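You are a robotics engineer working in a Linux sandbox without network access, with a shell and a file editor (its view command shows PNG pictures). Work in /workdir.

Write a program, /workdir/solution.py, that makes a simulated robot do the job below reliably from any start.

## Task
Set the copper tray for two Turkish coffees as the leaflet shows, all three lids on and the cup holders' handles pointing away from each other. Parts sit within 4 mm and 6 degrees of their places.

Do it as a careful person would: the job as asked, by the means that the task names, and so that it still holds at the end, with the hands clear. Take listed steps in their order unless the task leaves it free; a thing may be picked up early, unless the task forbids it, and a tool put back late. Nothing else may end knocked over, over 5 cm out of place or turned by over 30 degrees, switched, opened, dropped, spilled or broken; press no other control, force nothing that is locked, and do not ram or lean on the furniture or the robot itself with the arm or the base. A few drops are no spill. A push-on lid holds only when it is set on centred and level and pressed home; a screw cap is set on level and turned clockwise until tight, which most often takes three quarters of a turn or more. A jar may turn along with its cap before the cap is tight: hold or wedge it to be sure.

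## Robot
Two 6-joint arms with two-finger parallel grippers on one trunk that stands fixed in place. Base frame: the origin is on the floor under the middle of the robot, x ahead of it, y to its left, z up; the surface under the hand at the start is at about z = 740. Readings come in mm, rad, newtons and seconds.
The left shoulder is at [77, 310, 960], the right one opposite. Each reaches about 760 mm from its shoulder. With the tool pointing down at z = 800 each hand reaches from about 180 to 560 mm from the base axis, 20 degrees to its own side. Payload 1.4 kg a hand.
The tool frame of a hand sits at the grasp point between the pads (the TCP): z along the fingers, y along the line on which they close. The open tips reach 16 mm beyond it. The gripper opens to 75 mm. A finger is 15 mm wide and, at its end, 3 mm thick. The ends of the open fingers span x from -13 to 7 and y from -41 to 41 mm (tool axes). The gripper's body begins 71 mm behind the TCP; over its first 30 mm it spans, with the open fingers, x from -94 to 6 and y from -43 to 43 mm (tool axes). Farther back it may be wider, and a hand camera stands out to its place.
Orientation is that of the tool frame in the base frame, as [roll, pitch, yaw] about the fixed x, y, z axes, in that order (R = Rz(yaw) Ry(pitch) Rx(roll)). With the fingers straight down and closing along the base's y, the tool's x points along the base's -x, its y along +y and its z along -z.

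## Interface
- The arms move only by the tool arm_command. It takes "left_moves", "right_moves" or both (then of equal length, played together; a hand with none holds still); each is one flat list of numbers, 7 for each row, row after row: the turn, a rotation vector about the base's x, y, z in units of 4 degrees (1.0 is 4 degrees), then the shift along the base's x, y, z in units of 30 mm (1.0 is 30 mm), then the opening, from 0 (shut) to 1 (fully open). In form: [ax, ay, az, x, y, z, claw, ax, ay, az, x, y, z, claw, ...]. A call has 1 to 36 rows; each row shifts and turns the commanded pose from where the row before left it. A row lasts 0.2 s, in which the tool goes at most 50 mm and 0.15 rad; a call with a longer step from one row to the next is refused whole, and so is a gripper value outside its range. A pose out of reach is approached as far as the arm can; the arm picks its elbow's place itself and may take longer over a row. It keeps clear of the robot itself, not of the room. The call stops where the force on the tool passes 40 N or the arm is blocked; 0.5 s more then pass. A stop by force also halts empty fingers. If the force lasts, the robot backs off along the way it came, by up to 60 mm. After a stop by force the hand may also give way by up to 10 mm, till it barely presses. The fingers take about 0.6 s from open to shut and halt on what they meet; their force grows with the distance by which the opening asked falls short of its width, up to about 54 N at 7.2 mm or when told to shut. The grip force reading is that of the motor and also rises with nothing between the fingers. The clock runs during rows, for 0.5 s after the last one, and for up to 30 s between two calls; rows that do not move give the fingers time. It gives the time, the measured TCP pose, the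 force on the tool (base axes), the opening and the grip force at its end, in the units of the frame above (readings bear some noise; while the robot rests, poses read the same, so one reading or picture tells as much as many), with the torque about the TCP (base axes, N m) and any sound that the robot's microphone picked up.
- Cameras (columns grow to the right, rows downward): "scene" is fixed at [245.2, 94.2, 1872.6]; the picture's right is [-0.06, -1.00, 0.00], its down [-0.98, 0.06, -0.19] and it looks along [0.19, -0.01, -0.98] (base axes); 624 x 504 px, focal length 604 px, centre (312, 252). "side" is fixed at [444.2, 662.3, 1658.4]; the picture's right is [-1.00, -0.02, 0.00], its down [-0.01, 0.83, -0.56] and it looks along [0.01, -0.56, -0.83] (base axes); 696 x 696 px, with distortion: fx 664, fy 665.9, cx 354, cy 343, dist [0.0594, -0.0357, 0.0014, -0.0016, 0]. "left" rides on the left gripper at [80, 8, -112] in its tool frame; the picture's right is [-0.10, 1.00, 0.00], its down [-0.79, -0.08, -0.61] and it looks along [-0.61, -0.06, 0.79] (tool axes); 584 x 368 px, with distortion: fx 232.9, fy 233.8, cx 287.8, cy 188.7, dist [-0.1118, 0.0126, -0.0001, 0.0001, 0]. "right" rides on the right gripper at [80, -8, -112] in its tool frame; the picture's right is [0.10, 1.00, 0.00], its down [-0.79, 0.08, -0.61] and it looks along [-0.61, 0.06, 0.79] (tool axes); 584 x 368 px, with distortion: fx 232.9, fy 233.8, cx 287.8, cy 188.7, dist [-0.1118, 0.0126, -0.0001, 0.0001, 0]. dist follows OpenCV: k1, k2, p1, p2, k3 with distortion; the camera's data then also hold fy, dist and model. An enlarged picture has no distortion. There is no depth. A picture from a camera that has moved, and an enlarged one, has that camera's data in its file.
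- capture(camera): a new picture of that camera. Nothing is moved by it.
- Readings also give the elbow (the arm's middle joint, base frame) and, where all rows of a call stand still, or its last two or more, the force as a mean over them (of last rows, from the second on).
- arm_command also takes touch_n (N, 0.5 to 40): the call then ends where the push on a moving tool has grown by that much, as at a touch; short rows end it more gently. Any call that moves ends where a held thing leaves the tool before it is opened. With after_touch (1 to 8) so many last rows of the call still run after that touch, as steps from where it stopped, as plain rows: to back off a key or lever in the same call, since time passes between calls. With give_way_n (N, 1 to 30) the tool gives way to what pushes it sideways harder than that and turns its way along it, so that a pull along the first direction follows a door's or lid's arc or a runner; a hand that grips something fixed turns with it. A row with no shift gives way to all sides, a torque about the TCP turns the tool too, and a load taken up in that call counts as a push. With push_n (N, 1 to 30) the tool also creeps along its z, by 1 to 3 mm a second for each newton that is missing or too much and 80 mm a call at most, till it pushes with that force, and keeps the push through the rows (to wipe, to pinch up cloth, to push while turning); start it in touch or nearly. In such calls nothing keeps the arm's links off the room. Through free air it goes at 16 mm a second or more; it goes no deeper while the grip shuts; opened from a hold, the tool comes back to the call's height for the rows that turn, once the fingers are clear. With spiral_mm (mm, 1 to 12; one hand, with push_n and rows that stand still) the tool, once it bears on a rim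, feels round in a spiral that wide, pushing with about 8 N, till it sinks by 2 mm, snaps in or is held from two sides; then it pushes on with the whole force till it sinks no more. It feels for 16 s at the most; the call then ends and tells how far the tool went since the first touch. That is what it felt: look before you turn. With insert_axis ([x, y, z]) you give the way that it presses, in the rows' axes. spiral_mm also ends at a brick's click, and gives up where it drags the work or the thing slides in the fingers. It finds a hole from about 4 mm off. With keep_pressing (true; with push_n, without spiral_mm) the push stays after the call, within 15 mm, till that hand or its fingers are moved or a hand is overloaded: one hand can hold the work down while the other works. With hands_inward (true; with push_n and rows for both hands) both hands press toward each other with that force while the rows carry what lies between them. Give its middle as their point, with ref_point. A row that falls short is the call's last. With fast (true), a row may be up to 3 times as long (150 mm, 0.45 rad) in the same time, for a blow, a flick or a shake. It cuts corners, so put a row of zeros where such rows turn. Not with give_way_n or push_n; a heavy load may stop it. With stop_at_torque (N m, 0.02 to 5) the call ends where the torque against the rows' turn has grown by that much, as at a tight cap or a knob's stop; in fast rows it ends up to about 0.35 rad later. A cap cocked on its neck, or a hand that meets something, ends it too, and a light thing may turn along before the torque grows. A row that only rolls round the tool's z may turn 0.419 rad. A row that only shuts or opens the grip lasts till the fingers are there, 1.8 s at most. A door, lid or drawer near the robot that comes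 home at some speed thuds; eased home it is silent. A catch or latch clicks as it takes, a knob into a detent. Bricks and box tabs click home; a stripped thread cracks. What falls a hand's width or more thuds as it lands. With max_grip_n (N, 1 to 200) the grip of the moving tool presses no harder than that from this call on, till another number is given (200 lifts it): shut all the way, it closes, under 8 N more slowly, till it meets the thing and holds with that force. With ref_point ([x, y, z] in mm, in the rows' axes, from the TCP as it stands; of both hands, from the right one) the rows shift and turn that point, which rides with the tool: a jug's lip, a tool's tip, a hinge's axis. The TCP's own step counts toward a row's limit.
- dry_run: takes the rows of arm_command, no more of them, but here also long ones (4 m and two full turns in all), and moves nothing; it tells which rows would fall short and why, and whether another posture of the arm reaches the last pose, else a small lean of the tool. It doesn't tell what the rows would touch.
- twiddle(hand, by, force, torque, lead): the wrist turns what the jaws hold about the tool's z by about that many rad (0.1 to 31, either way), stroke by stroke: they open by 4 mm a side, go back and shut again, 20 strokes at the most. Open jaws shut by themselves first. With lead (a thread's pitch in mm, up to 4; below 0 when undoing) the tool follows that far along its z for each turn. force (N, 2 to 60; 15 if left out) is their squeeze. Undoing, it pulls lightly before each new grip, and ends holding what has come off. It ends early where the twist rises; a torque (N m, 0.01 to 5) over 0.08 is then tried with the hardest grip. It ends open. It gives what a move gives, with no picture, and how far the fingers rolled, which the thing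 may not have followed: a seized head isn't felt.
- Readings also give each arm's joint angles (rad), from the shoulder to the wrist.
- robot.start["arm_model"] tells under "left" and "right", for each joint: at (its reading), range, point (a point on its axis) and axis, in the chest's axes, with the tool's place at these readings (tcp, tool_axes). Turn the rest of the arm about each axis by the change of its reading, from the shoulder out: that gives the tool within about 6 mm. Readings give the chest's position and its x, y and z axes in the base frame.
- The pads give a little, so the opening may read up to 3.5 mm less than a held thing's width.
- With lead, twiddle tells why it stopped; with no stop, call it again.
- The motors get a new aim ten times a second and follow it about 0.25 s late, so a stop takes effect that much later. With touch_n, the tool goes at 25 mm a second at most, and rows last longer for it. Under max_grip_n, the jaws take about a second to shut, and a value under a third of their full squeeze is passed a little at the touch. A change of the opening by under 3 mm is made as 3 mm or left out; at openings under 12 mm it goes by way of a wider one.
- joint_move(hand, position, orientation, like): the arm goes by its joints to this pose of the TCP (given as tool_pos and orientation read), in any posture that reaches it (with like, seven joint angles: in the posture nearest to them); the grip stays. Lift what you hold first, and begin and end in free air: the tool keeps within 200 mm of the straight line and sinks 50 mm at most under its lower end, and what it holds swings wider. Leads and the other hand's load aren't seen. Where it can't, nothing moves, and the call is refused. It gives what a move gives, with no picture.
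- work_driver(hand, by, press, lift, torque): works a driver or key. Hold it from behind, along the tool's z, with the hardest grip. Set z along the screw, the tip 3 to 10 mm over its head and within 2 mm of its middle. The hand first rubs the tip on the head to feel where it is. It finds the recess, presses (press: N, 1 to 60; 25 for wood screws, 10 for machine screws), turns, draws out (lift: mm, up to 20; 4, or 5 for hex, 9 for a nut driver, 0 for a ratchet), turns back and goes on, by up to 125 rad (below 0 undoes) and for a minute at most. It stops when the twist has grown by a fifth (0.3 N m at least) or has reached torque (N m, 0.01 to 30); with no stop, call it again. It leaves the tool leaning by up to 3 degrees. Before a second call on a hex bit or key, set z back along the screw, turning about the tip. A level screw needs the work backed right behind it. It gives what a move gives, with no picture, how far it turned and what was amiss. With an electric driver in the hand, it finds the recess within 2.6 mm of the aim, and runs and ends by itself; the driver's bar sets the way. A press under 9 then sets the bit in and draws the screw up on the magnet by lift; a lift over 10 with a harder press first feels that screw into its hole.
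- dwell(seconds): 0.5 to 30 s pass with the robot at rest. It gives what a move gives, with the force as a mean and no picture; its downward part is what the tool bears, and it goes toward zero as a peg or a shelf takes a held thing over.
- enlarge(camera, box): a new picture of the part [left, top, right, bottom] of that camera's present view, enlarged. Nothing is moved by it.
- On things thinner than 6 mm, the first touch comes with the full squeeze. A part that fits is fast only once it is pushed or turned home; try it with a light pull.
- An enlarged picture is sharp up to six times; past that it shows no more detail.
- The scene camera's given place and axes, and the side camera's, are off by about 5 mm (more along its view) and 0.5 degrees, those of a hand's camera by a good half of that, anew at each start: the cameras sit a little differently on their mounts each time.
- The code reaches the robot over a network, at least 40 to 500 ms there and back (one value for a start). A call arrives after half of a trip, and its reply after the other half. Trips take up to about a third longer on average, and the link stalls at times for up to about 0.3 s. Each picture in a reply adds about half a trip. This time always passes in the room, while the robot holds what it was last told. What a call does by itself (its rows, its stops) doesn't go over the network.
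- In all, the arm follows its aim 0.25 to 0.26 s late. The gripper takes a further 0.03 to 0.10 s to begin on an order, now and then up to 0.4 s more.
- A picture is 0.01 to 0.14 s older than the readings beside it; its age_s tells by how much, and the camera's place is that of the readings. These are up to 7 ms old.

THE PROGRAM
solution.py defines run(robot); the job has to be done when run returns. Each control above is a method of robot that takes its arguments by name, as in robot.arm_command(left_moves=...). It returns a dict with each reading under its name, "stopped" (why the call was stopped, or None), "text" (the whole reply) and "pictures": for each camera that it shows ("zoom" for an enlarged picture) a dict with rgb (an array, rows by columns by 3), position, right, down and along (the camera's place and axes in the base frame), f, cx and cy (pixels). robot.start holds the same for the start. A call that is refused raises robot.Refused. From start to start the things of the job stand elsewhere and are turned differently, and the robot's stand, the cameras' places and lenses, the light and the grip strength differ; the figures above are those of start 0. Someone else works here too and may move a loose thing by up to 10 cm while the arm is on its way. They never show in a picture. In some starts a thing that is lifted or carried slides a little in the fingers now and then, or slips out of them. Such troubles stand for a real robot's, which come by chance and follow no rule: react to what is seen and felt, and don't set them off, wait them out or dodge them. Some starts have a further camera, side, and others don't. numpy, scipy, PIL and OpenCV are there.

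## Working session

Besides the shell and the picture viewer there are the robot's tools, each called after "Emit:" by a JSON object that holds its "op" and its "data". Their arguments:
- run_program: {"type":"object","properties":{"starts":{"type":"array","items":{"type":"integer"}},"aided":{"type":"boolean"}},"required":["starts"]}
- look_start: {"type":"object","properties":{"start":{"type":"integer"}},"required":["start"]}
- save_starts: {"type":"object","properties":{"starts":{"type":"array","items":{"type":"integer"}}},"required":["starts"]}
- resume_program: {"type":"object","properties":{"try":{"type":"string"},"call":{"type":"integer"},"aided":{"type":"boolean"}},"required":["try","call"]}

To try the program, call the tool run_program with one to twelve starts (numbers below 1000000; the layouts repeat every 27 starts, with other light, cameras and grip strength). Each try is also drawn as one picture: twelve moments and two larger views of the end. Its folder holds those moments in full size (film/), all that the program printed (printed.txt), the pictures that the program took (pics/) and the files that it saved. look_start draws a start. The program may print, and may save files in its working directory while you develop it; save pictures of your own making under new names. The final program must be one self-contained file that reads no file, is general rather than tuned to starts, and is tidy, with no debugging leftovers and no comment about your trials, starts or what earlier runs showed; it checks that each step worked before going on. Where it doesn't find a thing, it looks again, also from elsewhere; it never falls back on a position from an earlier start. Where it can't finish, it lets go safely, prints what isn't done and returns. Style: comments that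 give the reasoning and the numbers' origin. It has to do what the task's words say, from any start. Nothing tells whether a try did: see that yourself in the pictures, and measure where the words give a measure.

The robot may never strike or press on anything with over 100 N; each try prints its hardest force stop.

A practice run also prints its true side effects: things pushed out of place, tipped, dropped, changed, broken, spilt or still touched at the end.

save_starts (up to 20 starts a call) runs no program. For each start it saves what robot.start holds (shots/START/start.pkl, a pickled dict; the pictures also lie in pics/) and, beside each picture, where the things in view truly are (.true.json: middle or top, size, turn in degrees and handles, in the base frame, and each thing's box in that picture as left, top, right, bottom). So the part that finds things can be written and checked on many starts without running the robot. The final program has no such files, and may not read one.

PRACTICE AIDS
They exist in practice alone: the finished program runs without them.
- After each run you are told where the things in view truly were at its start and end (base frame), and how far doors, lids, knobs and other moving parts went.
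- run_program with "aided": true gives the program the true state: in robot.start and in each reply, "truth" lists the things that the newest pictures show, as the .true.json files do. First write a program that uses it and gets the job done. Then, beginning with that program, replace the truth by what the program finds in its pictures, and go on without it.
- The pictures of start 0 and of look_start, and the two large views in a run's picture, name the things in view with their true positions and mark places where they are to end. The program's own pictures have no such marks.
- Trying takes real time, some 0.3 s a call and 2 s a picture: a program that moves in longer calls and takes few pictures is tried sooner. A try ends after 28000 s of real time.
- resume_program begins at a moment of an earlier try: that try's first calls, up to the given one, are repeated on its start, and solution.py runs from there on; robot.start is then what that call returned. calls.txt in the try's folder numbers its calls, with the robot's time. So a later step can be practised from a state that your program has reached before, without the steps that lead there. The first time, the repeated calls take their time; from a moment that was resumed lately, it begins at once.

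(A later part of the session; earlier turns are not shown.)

```bash
cd /workdir; cat parts/p6_plan*; cat dev/lg.sh; cat dev/build.py
```

```text
# ------------------------------------------------------------------ choosing grasps and ways

class Hold:
    """How a part is held: at a point of its frame, where it is so wide, and with that point so far
    along the tool's z.  The fingers open by room to each side.  Till it is down to entry mm over
    its seat, the part is still free to move sideways."""

    def __init__(self, point, width, along, room, entry=7.0, taper=0.0):
        self.point, self.width, self.along = np.array(point, float), width, along
        self.entry, self.taper = entry, taper
        self.opening = min(OPEN, width + 2 * room)
        self.narrow = min(self.opening, max(18.0, width + 1.2 * room))       # where there is little room

    def fits(self, gap):
        """Whether fingers shut to this gap have the part between them.  The pads give by up to 3.5 mm."""
        return max(self.width - self.taper - 4.5, 1.2) < gap < self.width + 3


HOLDS = {
    # Vessels are held by the rim.  Only 19 mm of a cup stand out of its holder.
    BOWL: Hold([0, 0, 43], 59.7, 2, 9), GLASS: Hold([0, 0, 70], 45.6, -4, 10, taper=7),
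    HOLDER: Hold([0, 0, 41], 54.0, 2, 9), CUP: Hold([0, 0, 44], 50.6, 3, 10, entry=19),
    # Lids are held by the knob.
    BOWL_LID: Hold([0, 0, 46], 11.4, 6, 12), CUP_LID: Hold([0, 0, 35], 11.4, 6, 12),
    # A saucer is wider than the hand opens, so its edge is pinched from above and below, 11 mm deep.
    SAUCER: Hold([0, 45.6, 14.5], 2.6, HandShape.tip - 11, 7.7)}
WALL = math.radians(22)      # the slope of a saucer's wall
HOVER = 55.0                 # the first look at a part is from this far
RELAY = 8.0                  # the cost of setting a part down on the way


class Stance:
    """How a grip stands to a resting part: turned about the part's axis.  The hand can't lie as
    flat as a saucer's wall, so there it is steeper by a slant, and the pinch tips the saucer by as
    much.  open places the grip while the fingers are open, shut places the part while it is held."""

    def __init__(self, azimuth, slant=0.0):
        self.slant = slant
        self.open = self.shut = Pose(R=about_z(azimuth))
        if slant:                      # the lower fingertip has to clear the ground, so it stays 3.5 mm off the rim
            hold, tip = HOLDS[SAUCER], turn([slant, 0, 0])
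            aside = (hold.opening / 2 - 3.5) * np.array([0, -math.sin(WALL), math.cos(WALL)])
            self.open = self.open * Pose(aside).turned(tip, hold.point)
            self.shut = self.shut * Pose().turned(tip, np.array([0, -SAUCER.foot, 0]))


TURNS = [Stance(a) for a in np.radians(np.arange(0, 360, 5))]
SLANTS = [Stance(a, s) for a in np.radians(np.arange(0, 360, 10)) for s in np.radians([8, 15, 22, 29])]


def stances_of(shape):
    return SLANTS if shape is SAUCER else TURNS


def opening_for(shape, pose):
    """Beside a lying part, a leaning hand's lower finger is soon down on the table."""
    return HOLDS[shape].opening if pose.axis[2] > 0.7 else HOLDS[shape].width + 8


def grips_of(shape, upright):
    """Poses of the tool in the part's frame, with the hand leaning by various angles.  The tips
    reach only 6 mm past the axis of a lying part."""
    hold = HOLDS[shape]
    along = hold.along if upright else HandShape.tip - 6
    if shape is SAUCER:                # either finger may be the upper one
        return [Pose(hold.point - R @ [0.5, 0, hold.along], R)
                for tilt in np.radians([-30, -15, 0, 15, 30]) for flip in (0, math.pi)
                for R in [turn([WALL - math.pi / 2, 0, 0]) @ lean(0, tilt) @ about_z(flip)]]
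    grips = []
    for tilt in np.radians(np.arange(-60, 61, 7.5) if upright else np.arange(-160, 161, 10)):
        # From the side a glass is held lower; one that lies far off may be in reach only at its foot.
        lowers = [0] if shape is not GLASS else [18 * abs(math.sin(tilt))] if abs(tilt) < 1.6 else [18, 56]
        grips += [Pose(hold.point - lower * UP - lean(0, tilt) @ [-1, 0, along], lean(0, tilt)) for lower in lowers]
    return grips


def away(shape, R):
    """The way in which the empty hand comes to a part and leaves it: half up and half along the
    fingers; from under a saucer's rim only along the fingers."""
    up = UP - R[..., 2:, 1] * R[..., 1]            # as far as that isn't toward a finger
    return unit(up * (shape is not SAUCER) - R[..., 2])


def grasp_costs(table, arm, part, pose, grips, opening, stances):
    """How awkward it is to hold the part at that pose, for each grip and each stance.  Infinite
    where the arm doesn't reach or the hand would touch something."""
    frames = [pose * stance.open for stance in stances]
    axes = np.array([frame.R for frame in frames])
    R = axes @ np.array([grip.R for grip in grips])[:, None]
    p = np.einsum('sij,gj->gsi', axes, np.array([grip.p for grip in grips])) + [frame.p for frame in frames]
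    ways = np.stack([p + d * away(part.shape, R) for d in (0, 12, 30, HOVER)] + [p + d * UP for d in (15, 35)])
    slack = arm.joints(ways, np.broadcast_to(R, (len(ways), *R.shape)))[1].min(axis=0)
    balls = HandShape(opening).balls(arm.mount.p)
    gap = np.where((slack > 0.04) & (R[..., 2, 2] < -0.3), np.inf, -1.0)
    if part.shape is HOLDER:           # the pads shut at least 30 degrees away from the handle
        gap[np.abs(R[..., 1] @ pose.R[:, 0]) > 0.88] = -1

    def narrow(way, rows, room):
        good = gap > 1
        if good.any():
            centres = way[good, None] + rows[:, :3] @ R[good].transpose(0, 2, 1)
            gap[good] = np.minimum(gap[good], room(centres, rows[:, 3]))
    # The hand's body keeps off the part itself.  At a saucer or a lying part the tips may all but touch the ground.
    narrow(p, balls[balls[:, 2] < -25], lambda c, r: 8 + (part.shape.distance(pose.into(c), False) - r).min(axis=1))
    for way in ways[:2] if part.shape is HOLDER else []:
        narrow(way, balls[balls[:, 2] > -35], lambda c, r: handle_distance(pose.into(c)).min(axis=1) - 3)
    tips = (balls[:, 2] > -5) & (part.shape is SAUCER or pose.axis[2] < 0.7)
    if tips.any():
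        narrow(p, balls[tips], lambda c, r: (table.clearance(c, r, [part]) + 2) ** 3 / 2 + 1)
    for way in ways:
        narrow(way, balls[~tips], lambda c, r: table.clearance(c, r, [part]))
    tilt, slant = np.arccos(np.clip(-R[..., 2, 2], -1, 1)), np.array([stance.slant for stance in stances])
    cost = ((tilt / 0.75) ** 2 + (slant / 0.35) ** 2 + (np.maximum(0.3 - slack, 0) / 0.18) ** 2
            + (np.maximum(14 - gap, 0) / 7) ** 2 + (np.maximum(5 - gap, 0) / 2) ** 2)
    for failed in arm.failures:        # another way is worth trying: one that is turned by 35 degrees or more
        cosine = (np.sum(R * failed.R, axis=(-2, -1)) - 1) / 2
        cost += 3 * np.clip((cosine - 0.82) / 0.1, 0, 1) * (np.linalg.norm(p - failed.p, axis=-1) < 1.5 * HOVER)
    return np.where(gap > 1, cost, np.inf)


def free_spots(table, part):
    """Level places near the robot with room for the part and the fingers, well apart."""
    x, y = np.mgrid[240:580:20, -380:381:20].reshape(2, -1)
    points = np.c_[x, y, np.full(len(x), TABLE)].astype(float)
    room = np.full(len(points), 110.0)
    for other in table.parts:
        if other is not part:
            room = np.minimum(room, np.linalg.norm((points - other.middle)[:, :2], axis=1) - other.shape.bound)
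    spots = []
    for k in np.argsort(-room + 0.2 * np.abs(x - 340), kind='stable'):
        point, radius = points[k], part.shape.bound
        point[2], level = table.ground.support(point, radius)
        if (level and room[k] > radius + 20 and not table.on_tray(point, radius + 10) and len(spots) < 9
                and all(np.linalg.norm(point - spot) > 100 for spot in spots)):
            spots.append(point)
    return spots


def relay_poses(table, part):
    """Ways to set the part down on the table: standing or, if it lies, on its side, turned any way."""
    poses, shape = [], part.shape
    side = part.pose.R if shape is HOLDER else turn([0, shape.rests[np.abs(shape.rests - math.pi / 2).argmin()], 0])
    for spot in free_spots(table, part):
        poses.append(Pose(spot))
        for stance in TURNS[::9] if part.lying and shape is not SAUCER else []:
            pose = Pose(R=stance.open.R @ side)
            poses.append(pose.shifted([*(spot - pose.out(shape.middle))[:2], spot[2] + shape.drop(pose.R)]))
    return poses


class Move:
    """One carrying of a part: the arm, its grip and stance, and a place on the table (None for the seat)."""

    def __init__(self, cost, part, arm, grip, stance, relay):
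        self.cost, self.part, self.arm, self.grip, self.stance, self.relay = cost, part, arm, grip, stance, relay


def first_move(table, arms, part, goal, relays=True):
    """The first move of the least awkward way to bring a part to the goal, or just out of the way
    if there is none.  A part that lies, or that no one grasp takes to its seat, is set down on the
    table once or twice on the way."""
    grips, stances, hold = grips_of(part.shape, not part.lying), stances_of(part.shape), HOLDS[part.shape]

    def costs(pose, opening):
        return np.array([grasp_costs(table, arm, part, pose, grips, opening, stances) for arm in arms])

    def kept(cost):
        """A round part may be let go in any stance; a holder keeps the one it is taken with."""
        return cost if part.shape is HOLDER else cost.min(axis=-1, keepdims=True)

    def move(total, relay):
        a, g, s = np.unravel_index(total.argmin(), total.shape)
        return Move(total.min(), part, arms[a], grips[g], stances[s], relay)
    take = costs(part.pose, opening_for(part.shape, part.pose))
    put = kept(costs(goal, hold.narrow) if goal else take + np.inf)
    best = move(take + put, None)
    if best.cost < RELAY + 2 or not relays or not np.isfinite(take).any():
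        return best
    poses, stops = [], []
    for pose in relay_poses(table, part):
        cost = costs(pose, opening_for(part.shape, pose))
        for t in range(0, len(TURNS), 6) if part.shape is HOLDER and pose.axis[2] > 0.99 else [0]:
            poses.append(pose * TURNS[t].open)
            stops.append(kept(np.roll(cost, -t, axis=-1)))
    if not stops:
        return best
    flat = np.array(stops).reshape(len(stops), -1)
    onward = RELAY + (flat + put.ravel()).min(axis=1) if goal else np.zeros(len(stops))
    onward = np.minimum(onward, [RELAY + ((flat + stop).min(axis=1) + onward).min() for stop in flat])
    return min([best] + [move(take + stop + rest, pose) for pose, stop, rest in zip(poses, stops, onward)],
               key=lambda m: m.cost)


def raised(arm, pose, height):
    """The pose lifted to that height, and drawn toward the shoulder where it would be out of reach."""
    if height <= pose.p[2]:
        return pose
    inward = unit((shoulder(arm.side) - pose.p) * [1, 1, 0])
    p = np.array([*pose.p[:2], height]) + np.arange(0, 160, 10)[:, None] * inward
    slack = arm.joints(p, np.broadcast_to(pose.R, (len(p), 3, 3)))[1]
    return Pose(p[np.argmax(np.minimum(slack, 0.04))], pose.R)


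def way_to(table, arm, goal):
    """Rows of joint readings from the present pose up, across and down to the goal, as low as
    leaves 20 mm of room.  The joints turn evenly on the way across, so all of it is in reach."""
    balls = HandShape(max(arm.gap, arm.opening)).balls(arm.mount.p)
    if arm.held:
        load = arm.grip.out(arm.held.shape.hull_points())
        balls = np.vstack([balls, np.c_[load, np.zeros(len(load))]])

    def room(poses):
        if table is None:
            return math.inf
        return table.clearance(np.array([pose.out(balls[:, :3]) for pose in poses]), balls[:, 3], [arm.held]).min()
    wanted, ways = min(20, room([arm.tool, goal]) - 2), []
    # The empty hand flies higher than any loose part stands, since one may have been moved.
    lowest = max(min(arm.tool.p[2], goal.p[2]), 0 if arm.held else TABLE + 120)
    for height in np.arange(min(lowest, 1020), 1030, 15):
        first, last = raised(arm, arm.tool, height), raised(arm, goal, height)
        across = []
        for share, q in zip(np.linspace(0, 1, 24), np.linspace(*arm.readings_for([first, last]), 24)):
            pose = arm.tool_at(q)
            if arm.held:               # the load doesn't swing out of its tilt
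                axis = unit(((1 - share) * first.R + share * last.R) @ arm.grip.axis)
                level = pose.turned(swing(pose.R @ arm.grip.axis, axis), pose.p)
                pose = level if axis[2] > 0.9 and arm.joints(level.p, level.R)[1] > 0 else pose
            across.append(raised(arm, pose, height))
        legs = [[arm.tool, first], across, [last, goal]]
        gap = min(room([pose for leg in legs for pose in eased(leg, 15)]) - wanted, room(across[5:-5]) - 20)
        ways.append((gap, legs))
        if gap >= 0:
            break
    legs = max(ways, key=lambda way: way[0])[1]
    return arm.readings_for([pose for leg in legs for pose in eased(leg, 28 if arm.held else 40)])
#!/bin/bash
# lg.sh RUN from_pattern n
grep -v "^      =\|^   sits\|TOP" /workdir/runs/$1/log.txt | sed 's/^SURVEY \(c[0-9]*\) .*\(MISSING.*\)/SURVEY \1 \2/; s/ eye \[[^|]*| / /; s/| tray:[0-9./]* /| /' | awk -v p="$2" '$0~p{f=1} f' | head -${3:-60} | cut -c1-${4:-170}
import glob,sys
def source(upto=None):
    return ''.join(open(f).read() for f in sorted(glob.glob('/workdir/parts/p*.py')) if upto is None or f.split('/')[-1]<upto)
if __name__=='__main__':
    s=source()
    if 'dev' in sys.argv:
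        s+=open('/workdir/dev/hooks.py').read()+'''
_run2=run
def run(robot):
    import contextlib
    with open('log.txt','w',buffering=1) as f, contextlib.redirect_stdout(f):
        try: _run2(robot)
        except Exception: traceback.print_exc(file=f)
    print(''.join(l[:200] for l in open('log.txt') if l.startswith(('!','real','Trouble','Done','Not done')) or 'Error' in l or 'Trouble:' in l))
'''
    open('/workdir/solution.py','w').write(s); print(len(s.splitlines()),'lines')
```

```bash
cd /workdir; grep -n "CHOOSE\|Trouble\|PUT\|UNSEAT\|SURVEY\|HANDLE\|SEEK\|Not done\|Done" runs/038_start75/log.txt | sed 's/^\([0-9]*\):SURVEY \(c[0-9]*\) .*\(MISSING.*\)/\1:SURVEY \2 \3/' | cut -c1-170 | head -120
```

```text
1:SURVEY c23 MISSING []
16:Trouble: the left arm was stopped: out of reach
30:PUT c86 cup relay [ 4.9 -3.9  0. ] tilt 80.0 score 0.81 yaw 0.0
31:SURVEY c109 MISSING []
48:SEEK bowl False 0.55->0.82 [-1.4  2.6  0.9] [ 0.3 -1.3  1.6]
51:PUT c157 bowl relay [ 1.7  2.9 -0. ] tilt 78.0 score 0.66 yaw 0.0
67:SEEK bowl lid True 0.68->0.83 [ 0.7 -1.2 -2.1] [-7.5 -4.3  0.2]
74:SEEK bowl lid False 0.34->0.76 [-3.3  6.8 -0.7] [-0.6  0.3  2.1]
77:PUT c207 bowl lid relay [-3.1  8.7 -0. ] tilt 95.0 score 0.72 yaw 0.0
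96:SEEK cup lid False 0.33->0.80 [4.8 0.6 3. ] [-3.3  0.4  0.7]
99:PUT c258 cup lid relay [5.1 1.2 0. ] tilt 95.0 score 0.80 yaw 0.0
100:SURVEY c281 MISSING []
103:SURVEY c329 MISSING []
104:CHOOSE c329 t655 bowl [302.7 223.  766.1] left cost 1.8 lean 28 bowl None
132:PUT c387 bowl ok [ 0.9  0.5 -0. ] tilt 0.0 score 0.75 yaw 0.0
135:CHOOSE c391 t769 bowl lid [356.8 105.8 768.2] left cost 2.6 lean 35 bowl None
163:PUT c449 bowl lid ok [ 0.4 -0.5 -0. ] tilt 0.0 score 0.88 yaw 0.0
166:CHOOSE c453 t906 glass [ 631.5 -336.5  784.4] right cost 0.6 lean 23 glass+ None
178:Trouble: the glass has swung too far in the fingers
186:PUT c500 glass relay [-1.3  1.4 -0. ] tilt 0.0 score 0.61 yaw 0.0
188:SURVEY c521 MISSING []
189:CHOOSE c521 t1010 glass [338.1   1.8 776.4] right cost 0.6 lean 22 glass+ None
215:PUT c567 glass ok [-0.7  1.2  0. ] tilt 0.0 score 0.67 yaw 0.0
216:CHOOSE c567 t1105 glass [687.8 358.1 780.6] left cost 2.2 lean 45 glass- None
238:PUT c609 glass ok [ 1.3  0.7 -0. ] tilt 0.0 score 0.64 yaw 0.0
242:SURVEY c630 MISSING []
243:CHOOSE c630 t1215 saucer [ 406.1 -186.2  759.8] right cost 3.9 lean 44 saucer- None
277:PUT c693 saucer ok [ 2.4  1.6 -0. ] tilt 0.0 score 0.66 yaw 0.0
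278:CHOOSE c693 t1347 saucer [462.8 271.  755.8] left cost 4.6 lean 54 saucer+ None
309:PUT c767 saucer ok [-0.4 -1.3  0. ] tilt 0.0 score 0.70 yaw 0.0
320:CHOOSE c775 t1486 holder [ 415.4 -369.4  765.8] right cost 0.0 lean 1 saucer+ None
354:PUT c832 holder ok [-0.2  0.4 -0. ] tilt 0.0 score 0.72 yaw -1.2
355:CHOOSE c832 t1578 holder [454.8 424.8 765.9] left cost 0.0 lean 1 saucer- None
382:PUT c888 holder ok [-0.7 -0.6  0. ] tilt 0.0 score 0.73 yaw 1.4
393:CHOOSE c897 t1677 cup [ 508.2 -201.1  770.9] right cost 1.5 lean 0 saucer+ None
415:PUT c935 cup ok [ 0.9 -0.4 -0. ] tilt 0.0 score 0.72 yaw 0.0
416:CHOOSE c935 t1731 cup [ 267.7 -124.8  762.5] left cost 2.5 lean 40 saucer- None
474:PUT c1064 cup ok [-1.1 -0.5 -0. ] tilt 0.0 score 0.82 yaw 0.0
479:HANDLE turned by 39
480:UNSEAT holder saucer- 0.52/199 aside 3.1 twist 40.0 tilt 0.0
489:CHOOSE c1072 t2121 cup [488.  115.9 784.4] left cost 0.6 lean 8 None (array([340.,   0., 740.]), array([0., 0., 1.]))
515:PUT c1134 cup relay [ 0.5 -1.2 12.5] tilt 0.4 score 0.79 yaw 0.0
516:CHOOSE c1134 t2211 holder [489.8 115.2 769.2] left cost 0.1 lean 7 saucer- None
519:Trouble: the holder or a thing near it is not where it was
534:SURVEY c1201 MISSING ['holder']
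535:Trouble: no holder is found
548:SURVEY c1257 MISSING ['holder']
549:Trouble: no holder is found
570:SURVEY c1326 MISSING ['holder']
571:Trouble: no holder is found
584:SURVEY c1382 MISSING ['holder']
585:Trouble: no holder is found
598:SURVEY c1438 MISSING ['holder']
599:Trouble: no holder is found
620:SURVEY c1509 MISSING ['holder']
621:Trouble: no holder is found
634:SURVEY c1564 MISSING ['holder']
635:Trouble: no holder is found
648:SURVEY c1618 MISSING ['holder']
649:Trouble: no holder is found
650:Not done: holder, cup, cup lid, cup lid
```

```bash
cd /workdir; sed -n 416,520p runs/038_start75/log.txt | cut -c1-260
```

```text
CHOOSE c935 t1731 cup [ 267.7 -124.8  762.5] left cost 2.5 lean 40 saucer- None
   L177 c940 eye [ 0.5  0.3 -1.1] [ 0.2 -0.2  0. ] | cup[-2.6 -1.8  0. ][-0.   0.  -0.5] | cup:0.77/89
   L178 c943 eye [ 0.2  0.1 -0.4] [ 0. -0. -0.] | cup[-0.3 -0.2  0. ][-0.   0.   0.2] | cup:0.79/81
   L179 c946 eye [ 0.2  0.1 -0.1] [ 0.1 -0.1  0. ] | cup[-0.3 -0.1  0. ][-0.   0.  -0.2] | cup:0.79/81
   trim [-1.   1.4  0.4] -> [0.5 1.6 0.3] 4
   fingers 0 gap 48.3
   L180 c954 eye [0. 0. 0.] [0. 0. 0.] | cup[ 0.3  0.2 -0.4][-1.   0.7  0.9] | cup:0.78/71
   L181 c958 eye [-0.5 -1.2  0.9] [-0.3 -0.4 -0. ] | saucer[-0.2 -0.2 -0. ][0. 0. 0.] holder[ 0.1 -0.7 -0. ][ 0. -0. -0.] cup[0.2 0.8 2.9][-0.6  2.9 -0.1] | tray:0.74/140 saucer:0.71/90 saucer:0.82/34 cup:0.63/39 holder:0.65/37 glass:0.54/149 holder:0.57/113 g
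      = cup est[ 1.2 -2.8 97.7] T2.2 true[  1.   -1.9 101. ] T3 ; holder est[ 0.8  0.1 29.1] T0.0 true[ 0.5  1.1 29. ] T0 ; saucer est[-0.7  0.7 11.7] T0.0 true[-1.   1.1 12. ] T0 tray [519.  19.] -90.0 view [ 0.1  0.  -1. ]
   L182 c961 eye [0.8 0.9 0.6] [-0.1 -0.1  0.3] | saucer[-0.  -0.1  0. ][-0.  0.  0.] holder[-0. -0. -0.][ 0. -0.  0.] cup[-0.1  0.3  1.7][-0.1  0.3 -0.1] | tray:0.75/135 saucer:0.73/68 saucer:0.78/49 holder:0.50/22 glass:0.59/118 holder:0.68/81 glass:0.68/114
      = cup est[-2.1 -0.2 63.7] T0.3 true[-3.   0.1 66. ] T0 ; holder est[ 0.8  0.1 29.1] T0.0 true[ 0.5  1.1 29. ] T0 ; saucer est[-0.7  0.7 11.6] T0.0 true[-1.   1.1 12. ] T0 tray [519.  19.] -90.0 view [ 0.1  0.1 -1. ]
   trim [  0.4  -2.8 -19.3] -> [ 6.4  1.6 -1.6] 4
   L183 c967 eye [ 0.2 -0.1 -0.2] [-0.1  0.  -0.2] | saucer[-0.4 -0.2 -0. ][-0.  0.  0.] holder[0. 0. 0.][-0.  0. -0.] cup[-0.   0.1  1. ][-0.1  0.7 -0.1] | tray:0.72/125 saucer:0.62/60 saucer:0.61/51 holder:0.06/48 glass:0.62/96 holder:0.65/54 glass:0.70/133 
      = cup est[ 2.  -6.5 46.8] T1.4 true[ 2.  -5.9 48. ] T1 ; holder est[ 0.8  0.1 29.1] T0.0 true[ 0.5 -3.4 31. ] T6 ; saucer est[-0.5  0.2 11.6] T0.0 true[ 0.  -0.9 12. ] T0 tray [519.  19.] -90.0 view [ 0.1  0.1 -1. ]
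   trim [  2.9  -0.6 -17.7] -> [ 8.   2.4 -2.3] 4
   L184 c974 eye [0.3 0.1 0.3] [-0.1 -0.  -0. ] | saucer[-0.4 -0.2 -0. ][-0.  0.  0.] holder[-0.  0.  0.][-0.  0. -0.] cup[-0.   0.1  0.5][ 0.2  0.  -0.1] | tray:0.70/126 saucer:0.64/59 saucer:0.51/47 holder:0.09/51 glass:0.61/97 holder:0.68/53 glass:0.70/135 
      = cup est[ 2.4 -7.9 47.6] T1.5 true[ 2.  -7.9 49. ] T2 ; holder est[ 0.7  0.1 29.1] T0.0 true[ 1.5 -4.2 31. ] T7 ; saucer est[-0.2 -0.1 11.6] T0.0 true[ 0.  -0.9 12. ] T0 tray [519.  19.] -90.0 view [ 0.1  0.1 -1. ]
   trim [  2.   -2.2 -17.3] -> [ 7.5  1.8 -2.8] 4
   L185 c982 eye [-0.7 -1.1  0.8] [-0.1 -0.  -0.2] | saucer[-0.4 -0.3 -0. ][-0.  0.  0.] holder[ 0.1 -0.   0. ][ 0.  0. -0.] cup[-0.1  0.1  0.2][-0.1 -0.4 -0.1] | tray:0.72/125 saucer:0.58/64 saucer:0.61/41 holder:0.10/49 glass:0.62/99 holder:0.66/64 glass:0.7
      = cup est[ 3.5 -5.3 47.6] T2.4 true[ 4.  -4.9 48. ] T2 ; holder est[ 0.8  0.1 29.1] T0.0 true[ 2.5 -3.1 31. ] T5 ; saucer est[ 0.1 -0.5 11.6] T0.0 true[ 0.  -0.9 12. ] T0 tray [519.  19.] -90.0 view [ 0.1  0.1 -1. ]
   L186 c985 eye [ 0.6  0.8 -0.4] [ 0.1 -0.1  0.1] | saucer[-0.6 -0.3 -0. ][-0.  0. -0.] holder[-0.9  0.  -0. ][-0. -0.  0.] cup[-0.   0.   0.1][ 0.2 -0.4 -0. ] | tray:0.72/131 saucer:0.71/67 saucer:0.76/50 holder:0.05/22 glass:0.62/112 holder:0.64/67 glass:0.
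      = cup est[-0.9 -2.6 59.4] T0.1 true[-1.  -2.9 60. ] T0 ; holder est[ 0.7 -0.7 29.1] T0.0 true[ 1.5 -2.1 29. ] T0 ; saucer est[ 0.4 -1.2 11.6] T0.0 true[ 0.  -0.9 12. ] T0 tray [519.  19.] -90.0 view [ 0.1  0.1 -1. ]
   trim [  4.7  -0.4 -15.1] -> [ 6.3  2.5 -2.9] 4
   L187 c992 eye [-0.2 -0.1  0.8] [-0.   0.   0.1] | saucer[-0.6 -0.3 -0. ][-0.  0.  0.] holder[ 0.2 -0.   0. ][ 0.  0. -0.] cup[-0.1  0.1  0.2][-0.   0.6 -0.1] | tray:0.73/128 saucer:0.72/63 saucer:0.79/47 holder:0.06/51 glass:0.62/99 holder:0.62/58 glass:0.6
      = cup est[ 2.9 -8.3 48.3] T1.6 true[ 3.  -7.9 48. ] T2 ; holder est[ 0.7 -0.5 29.1] T0.0 true[ 2.4 -3.9 31. ] T7 ; saucer est[ 0.7 -1.8 11.6] T0.0 true[ 1.  -0.9 12. ] T0 tray [519.  19.] -90.0 view [ 0.1  0.1 -1. ]
   trim [  4.7  -0.9 -13.4] -> [ 6.8  2.1 -3.6] 4
   L188 c999 eye [-0.2 -0.5  0.3] [-0.  -0.  -0.1] | saucer[-0.2 -0.1 -0. ][-0.  0.  0.] holder[ 0.  -0.1 -0. ][0. 0. 0.] cup[ 0.  -0.   0.1][-0.  0.  0.] | tray:0.75/127 saucer:0.74/63 saucer:0.79/46 holder:0.08/53 glass:0.62/98 holder:0.66/59 glass:0.69/133 
      = cup est[ 3.3 -8.  48.4] T1.5 true[ 3.  -6.9 48. ] T1 ; holder est[ 0.8 -0.5 29.1] T0.0 true[ 2.4 -3.7 31. ] T7 ; saucer est[ 0.8 -2.  11.6] T0.0 true[ 1.  -0.9 12. ] T0 tray [519.  19.] -90.0 view [ 0.1  0.1 -1. ]
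   trim [  4.7  -0.8 -14.5] -> [ 7.2  2.2 -3.6] 4
   L189 c1007 eye [-0.5 -0.7  1.3] [-0.1 -0.  -0.1] | saucer[ 0.  0. -0.][ 0. -0. -0.] holder[ 0.  -0.1 -0. ][ 0.  0. -0.] cup[ 0. -0. -0.][ 0.2 -0.6  0.1] | tray:0.77/125 saucer:0.68/68 saucer:0.77/43 holder:0.14/45 glass:0.61/99 holder:0.69/69 glass:0.71/130
      = cup est[ 3.2 -4.4 49. ] T2.9 true[ 3.  -3.9 49. ] T3 ; holder est[ 0.9 -0.5 29.1] T0.0 true[ 2.4 -2.3 30. ] T3 ; saucer est[ 0.8 -2.  11.6] T0.0 true[ 1.  -0.9 12. ] T0 tray [519.  19.] -90.0 view [ 0.2  0.1 -1. ]
   L190 c1010 eye [ 0.4  0.7 -0.3] [-0.  -0.2  0.2] | saucer[-0.1 -0.2  0. ][-0.  0.  0.] holder[0.4 0.1 0. ][ 0.  0. -0.] cup[ 0.   0.  -0.1][ 0. -0.  0.] | tray:0.75/130 saucer:0.75/65 saucer:0.78/60 holder:0.21/33 glass:0.62/110 holder:0.67/66 glass:0.68/12
      = cup est[-1.2 -3.3 57.8] T0.4 true[-1.  -2.9 58. ] T1 ; holder est[ 0.8 -0.2 29.1] T0.0 true[ 1.3 -2.1 29. ] T0 ; saucer est[ 1.  -2.  11.6] T0.0 true[ 1.  -0.9 12. ] T0 tray [519.  19.] -90.0 view [ 0.1  0.1 -1. ]
   trim [  3.7  -1.4 -15.1] -> [ 6.6  2.4 -4. ] 4
   L191 c1017 eye [-0.1 -0.3  0.2] [-0.   0.2 -0.1] | saucer[ 0.  0. -0.][ 0. -0. -0.] holder[ 0.2 -0.3  0. ][0. 0. 0.] cup[-0.   0.   0.1][-0.   0.7 -0. ] | tray:0.75/127 saucer:0.73/65 saucer:0.80/44 holder:0.06/49 glass:0.61/97 holder:0.63/63 glass:0.69/134
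      = cup est[ 3.2 -7.4 48.7] T1.7 true[ 3.  -6.9 48. ] T2 ; holder est[ 1.1 -0.  29.1] T0.0 true[ 2.3 -3.8 31. ] T6 ; saucer est[ 0.9 -2.  11.6] T0.0 true[ 1.  -0.9 12. ] T0 tray [519.  19.] -90.0 view [ 0.1  0.1 -1. ]
   trim [  4.8  -0.4 -14.9] -> [ 7.4  2.9 -3.4] 4
   L192 c1024 eye [ 0.1 -0.1  0.8] [-0.1 -0.  -0. ] | saucer[0. 0. 0.][-0. -0. -0.] holder[ 0.2 -0.3  0. ][0. 0. 0.] cup[-0.  0.  0.][-0.  -0.  -0.1] | tray:0.73/126 saucer:0.68/66 saucer:0.78/42 holder:0.06/49 glass:0.61/99 holder:0.64/64 glass:0.71/133 bowl 
      = cup est[ 3.4 -7.3 48.6] T2.1 true[ 3.  -6.9 48. ] T2 ; holder est[ 1.5  0.1 29.1] T0.0 true[ 3. -4. 30.] T6 ; saucer est[ 0.9 -2.  11.6] T0.0 true[ 1.  -0.9 12. ] T0 tray [519.  19.] -90.0 view [ 0.1  0.1 -1. ]
   trim [  4.3  -0.3 -13.8] -> [ 7.7  3.  -4.2] 4
   L193 c1032 eye [-0.5 -0.7  0.5] [-0.1 -0.1 -0.1] | saucer[ 0.  0. -0.][ 0. -0. -0.] holder[-0.  0.  0.][ 0.  0. -0.] cup[-0. -0.  0.][ 0.3 -0.2 -0. ] | tray:0.75/125 saucer:0.71/68 saucer:0.81/41 holder:0.06/48 glass:0.60/99 holder:0.66/70 glass:0.71/132 bo
      = cup est[ 3.6 -6.2 48.3] T2.6 true[ 3.  -5.9 48. ] T2 ; holder est[ 1.5  0.1 29.1] T0.0 true[ 2.6 -2.9 30. ] T5 ; saucer est[ 0.9 -2.  11.6] T0.0 true[ 1.  -0.9 12. ] T0 tray [519.  19.] -90.0 view [ 0.2  0.1 -1. ]
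   L194 c1035 eye [0.4 0.9 0. ] [ 0.  -0.2  0.2] | saucer[-0.  -0.2  0. ][-0. -0.  0.] holder[0.6 0.1 0. ][ 0. -0. -0.] cup[ 0.1  0.  -0.1][ 0.1 -0.5  0.1] | tray:0.75/129 saucer:0.73/68 saucer:0.81/52 holder:0.19/31 glass:0.62/116 holder:0.66/72 glass:0.69/11
      = cup est[-0.4 -2.5 58.8] T0.4 true[ 0.  -1.9 58. ] T0 ; holder est[ 1.4  0.7 29.1] T0.0 true[ 1.5 -1.6 29. ] T0 ; saucer est[ 1.  -2.  11.6] T0.0 true[ 1.  -0.9 12. ] T0 tray [519.  19.] -90.0 view [ 0.1  0.1 -1. ]
   trim [  4.5  -0.5 -14.4] -> [ 7.2  2.7 -3.7] 4
   L195 c1042 eye [-0.2 -0.2  0.3] [-0.   0.1 -0.1] | saucer[ 0.1 -0.   0. ][-0. -0. -0.] holder[-0.  -0.1 -0. ][ 0.  0. -0.] cup[-0. -0.  0.][-0.1  0.6 -0.1] | tray:0.76/125 saucer:0.71/66 saucer:0.82/41 holder:0.06/51 glass:0.61/100 holder:0.64/66 glass:0.69
      = cup est[ 3.9 -7.3 48.5] T1.7 true[ 4.  -6.9 48. ] T2 ; holder est[ 1.5  0.7 29.1] T0.0 true[ 3.2 -3.1 30. ] T6 ; saucer est[ 1.1 -1.9 11.6] T0.0 true[ 1.  -0.9 12. ] T0 tray [519.  19.] -90.0 view [ 0.1  0.1 -1. ]
   trim [  4.4  -0.3 -14.9] -> [ 5.2  1.5 -1.9] 4
   L196 c1049 eye [-0.2 -0.2  0.6] [-0.1 -0.  -0. ] | saucer[-0.1 -0.2  0. ][-0. -0. -0.] holder[ 0.2 -0.   0. ][ 0.  0. -0.] cup[0.  0.  0.1][ 0.2 -0.1  0. ] | tray:0.75/124 saucer:0.76/61 saucer:0.78/53 holder:0.10/48 glass:0.62/93 holder:0.66/55 glass:0.69/
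      = cup est[ 2.9 -5.3 47. ] T1.4 true[ 3.  -3.9 47. ] T2 ; holder est[ 1.5  0.9 29.1] T0.0 true[ 2.  -3.7 30. ] T5 ; saucer est[ 1.2 -2.  11.6] T0.0 true[ 1.  -0.9 12. ] T0 tray [519.  19.] -90.0 view [ 0.1  0.1 -1. ]
   trim [  3.   -0.7 -14.1] -> [ 8.4  1.8 -4.3] 4
   L197 c1057 eye [-0.4 -0.7  0.9] [ 0.   0.  -0.1] | saucer[ 0.   0.1 -0. ][ 0. -0. -0.] holder[-0.  0. -0.][-0. -0.  0.] cup[-0. -0. -0.][-0.1 -0.  -0. ] | tray:0.76/125 saucer:0.76/70 saucer:0.82/41 holder:0.07/49 glass:0.61/99 holder:0.67/73 glass:0.72/132
      = cup est[ 3.9 -5.4 48.7] T3.0 true[ 4.  -4.9 48. ] T3 ; holder est[ 1.5  0.9 29.1] T0.0 true[ 2.8 -1.5 30. ] T5 ; saucer est[ 1.2 -2.  11.6] T0.0 true[ 1.  -0.9 12. ] T0 tray [519.  19.] -90.0 view [ 0.2  0.1 -1. ]
   fingers 62.6 gap 63.1
   L198 c1061 eye [-1.1 -1.  -0.4] [ 0. -0. -0.] | saucer[ 0.3 -0.1  0. ][-0. -0.  0.] holder[-0.1 -0.1 -0. ][-0. -0.  0.] cup[ 3.8  2.2 -1.4][ 2.5 -0.7  0. ] | tray:0.75/126 saucer:0.70/73 saucer:0.84/62 holder:0.27/59 glass:0.61/109 holder:0.66/84 glass:0.69
      = cup est[ 1.6 -0.6 47.3] T0.4 true[ 2.   0.1 45. ] T0 ; holder est[ 1.6  0.8 29.1] T0.0 true[ 1.7 -1.3 29. ] T0 ; saucer est[ 1.2 -1.7 11.6] T0.0 true[ 1.  -0.9 12. ] T0 tray [519.  19.] -90.0 view [ 0.2  0.1 -1. ]
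   L199 c1064 eye [-0.3  0.1 -0.1] [-0.1 -0.1 -0.1] | cup[ 0.3 -0.3  0. ][ 0. -0.  0.] | tray:0.78/142 saucer:0.69/79 saucer:0.83/70 cup:0.49/3 holder:0.30/77 glass:0.54/132 holder:0.61/101 glass:0.67/124 bowl lid:0.81/114 cup:0.82/80 bowl:0.76/84
      = cup est[ 2.1 -0.3 44.4] T0.0 true[ 2.   0.1 45. ] T0 tray [519.  19.] -90.0 view [ 0.2  0.1 -1. ]
PUT c1064 cup ok [-1.1 -0.5 -0. ] tilt 0.0 score 0.82 yaw 0.0
   sits bowl lid bowl 0.88/164 aside 1.1 twist 0.0 tilt 0.0
   sits glass glass- 0.70/235 aside 1.3 twist 0.0 tilt 0.0
   sits glass glass+ 0.70/235 aside 1.6 twist 0.0 tilt 0.0
   sits cup saucer- 0.79/123 aside 2.1 twist 0.0 tilt 0.0
HANDLE turned by 39
UNSEAT holder saucer- 0.52/199 aside 3.1 twist 40.0 tilt 0.0
   sits saucer saucer- 0.88/163 aside 2.2 twist 0.0 tilt 0.0
   sits cup saucer+ 0.80/126 aside 0.9 twist 0.0 tilt 0.0
   sits holder saucer+ 0.73/185 aside 1.7 twist 0.3 tilt 0.0
   TOP bowl lid bowl est [-1.1 -0.2] true [0.  0.1] view [ 0.2  0.3 -0.9]
   TOP glass glass- est [0.5 1.2] true [1.  2.1] view [ 0.1  0.3 -0.9]
   TOP glass glass+ est [-1.2 -1.1] true [-1.  -0.9] view [ 0.2  0.3 -0.9]
   TOP saucer saucer- est [ 1.1 -1.9] true [ 1.  -0.9] view [ 0.1  0.3 -1. ]
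   TOP cup saucer+ est [-0.3 -0.6] true [ 0.  -0.9] view [ 0.2  0.3 -0.9]
CHOOSE c1072 t2121 cup [488.  115.9 784.4] left cost 0.6 lean 8 None (array([340.,   0., 740.]), array([0., 0., 1.]))
   L200 c1075 eye [0.  0.4 0. ] [-0.2  0.1  0.1] | cup[ 1.2 -0.5  0. ][-0.  0. -0.] | tray:0.74/138 saucer:0.65/71 saucer:0.81/81 cup:0.67/40 holder:0.73/109 glass:0.56/25 holder:0.72/118 glass:0.62/98 bowl lid:0.74/117 cup:0.78/88 bowl:0.76/90
      = cup est[ 1.8 -0.3 44.4] T0.0 true[ 2.   0.1 45. ] T0 tray [519.  19.] -90.0 view [ 0.2  0.4 -0.9]
   L201 c1078 eye [-0.  -0.8  0.1] [ 0.1 -0.1 -0.1] | cup[ 0.1  0.3 -0. ][-0. -0.  0.] | tray:0.74/133 saucer:0.72/72 saucer:0.82/82 cup:0.72/36 holder:0.68/116 glass:0.33/2 holder:0.71/107 glass:0.68/83 bowl lid:0.71/41 cup:0.76/81 bowl:0.75/85
      = cup est[ 1.9 -0.6 44.4] T0.0 true[ 2.   0.1 45. ] T0 tray [519.  19.] -90.0 view [ 0.3  0.5 -0.8]
   L202 c1081 eye [-0.  -0.5  0.1] [-0.  -0.2 -0.1] | cup[0.2 0.2 0. ][-0. -0.  0.] | tray:0.74/123 saucer:0.72/71 saucer:0.82/81 cup:0.78/32 holder:0.66/120 holder:0.73/104 glass:0.75/51 bowl lid:0.73/26 cup:0.75/78 bowl:0.76/79
      = cup est[ 1.8 -0.7 44.4] T0.0 true[ 2.   0.1 45. ] T0 tray [519.  19.] -90.0 view [ 0.3  0.5 -0.8]
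   trim [-0.6  2.1 -0.7] -> [ 7.3 -2.3 17.8] 4
   trim [ 3.  -1.5  2.7] -> [ 5.9 -1.8 23.7] 4
   trim [-0.1 -0.4 -2.1] -> [-0.1 -0.4 -2.1] 0
   trim [-0.7  1.4  0.6] -> [ 5.8 -1.3 21.4] 4
   fingers 0 gap 52.1
   L203 c1100 eye [ 0.8  0.4 -0.7] [-0.  -0.1  0.2] | cup[-0.4  0.5 -0.7][-0.4  0.2  0.8] | tray:0.78/63 saucer:0.66/85 saucer:0.75/84 cup:0.81/56 holder:0.23/144 holder:0.66/129 glass:0.57/36 bowl lid:0.77/31 cup:0.75/95
      = cup est[ 2.8 -0.1 92.3] T0.6 true[ 2.   0.1 93. ] T1 tray [519.  19.] -90.0 view [ 0.4  0.6 -0.7]
   L204 c1103 eye [ 1.5  0.4 -0.5] [-0.  -0.1  0.1] | cup[ 0.1 -0.1  0.3][-0.3 -0.4  0.3] | tray:0.76/19 saucer:0.74/29 cup:0.79/20 holder:0.67/22 cup:0.76/94
   L205 c1106 eye [-0.2 -0.8 -0.4] [ 0.1 -0.  -0.1] | cup[ 0.1 -0.  -0. ][-0.  -0.2  0.2] | tray:0.73/19 saucer:0.76/29 cup:0.54/4 holder:0.70/26 cup:0.74/93
   L206 c1109 eye [ 0.1 -0.3 -0.3] [ 0.1  0.  -0. ] | cup[-0.   0.1  0.6][-0.8  0.2 -0.1] | tray:0.75/18 saucer:0.78/31 cup:0.38/2 holder:0.71/26 cup:0.74/94
   L207 c1112 eye [ 0.  -0.1 -0.4] [ 0.  0. -0.] | cup[ 0.1 -0.   0.2][-0.2  0.1  0.1] | tray:0.73/18 saucer:0.78/31 cup:0.24/1 holder:0.70/25 cup:0.74/94
   L208 c1115 eye [ 0.  -0.2 -0.1] [ 0.1  0.  -0. ] | cup[0.  0.  0.4][-0.5 -0.1 -0. ] | tray:0.76/19 saucer:0.79/32 cup:0.24/1 holder:0.70/25 cup:0.75/94
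   L209 c1118 eye [ 0.3  0.2 -0.4] [ 0.1 -0.   0. ] | cup[ 0.1 -0.1  0.1][-0.2  0.1  0.2] | tray:0.77/19 saucer:0.77/32 cup:0.55/4 holder:0.74/30 cup:0.74/94
   L210 c1121 eye [ 0.1 -0.1  0. ] [0. 0. 0.] | cup[ 0.  -0.   0.1][-0.1  0.5  0. ] | tray:0.75/19 saucer:0.79/34 cup:0.39/2 holder:0.72/35 cup:0.75/95
   L211 c1124 eye [ 0.2  0.3 -0.4] [0.  0.  0.1] | cup[ 0. -0.  0.][-0.1  0.1  0. ] | tray:0.74/19 saucer:0.78/32 cup:0.49/3 holder:0.69/28 cup:0.74/96
   L212 c1127 eye [-0.4 -0.7  0.2] [-0.  -0.  -0.1] | cup[0. 0. 0.][-0.2  0.2  0. ] | tray:0.76/19 saucer:0.78/33 cup:0.24/1 holder:0.73/26 cup:0.76/97
   fingers 62.6 gap 62.7
   L213 c1131 eye [-0.2 -0.3 -0.7] [ 0.1 -0.  -0. ] | cup[0.3 0.1 0.3][ 0.1 -0.2 -0. ] | tray:0.77/20 saucer:0.78/32 cup:0.80/16 holder:0.70/32 cup:0.76/99
   L214 c1134 eye [-0.2 -0.  -0.3] [ 0.  -0.1 -0. ] | cup[ 0.2 -0.1  0.3][-0.5 -0.4 -0. ] | tray:0.72/20 saucer:0.76/31 cup:0.79/24 holder:0.69/27 cup:0.79/101
PUT c1134 cup relay [ 0.5 -1.2 12.5] tilt 0.4 score 0.79 yaw 0.0
CHOOSE c1134 t2211 holder [489.8 115.2 769.2] left cost 0.1 lean 7 saucer- None
   L215 c1138 eye [-0.4 -0.2  0. ] [-0.   0.  -0.2] | holder[-2.3  2.7 -2.4][ 0.2  3.4 -0.3] | tray:0.72/161 saucer:0.66/93 saucer:0.84/99 cup:0.72/63 holder:0.22/161 glass:0.58/30 holder:0.70/128 glass:0.56/156 bowl lid:0.64/31 cup:0.80/18 bowl:0.74/51
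      = holder est[ 0.7 -2.6 26.8] T3.5 true[ 117.5 -147.4   21. ] T0 tray [519.  19.] -90.0 view [ 0.1  0.4 -0.9]
Trouble: the holder or a thing near it is not where it was
   fingers 64.8 gap 64.6
```

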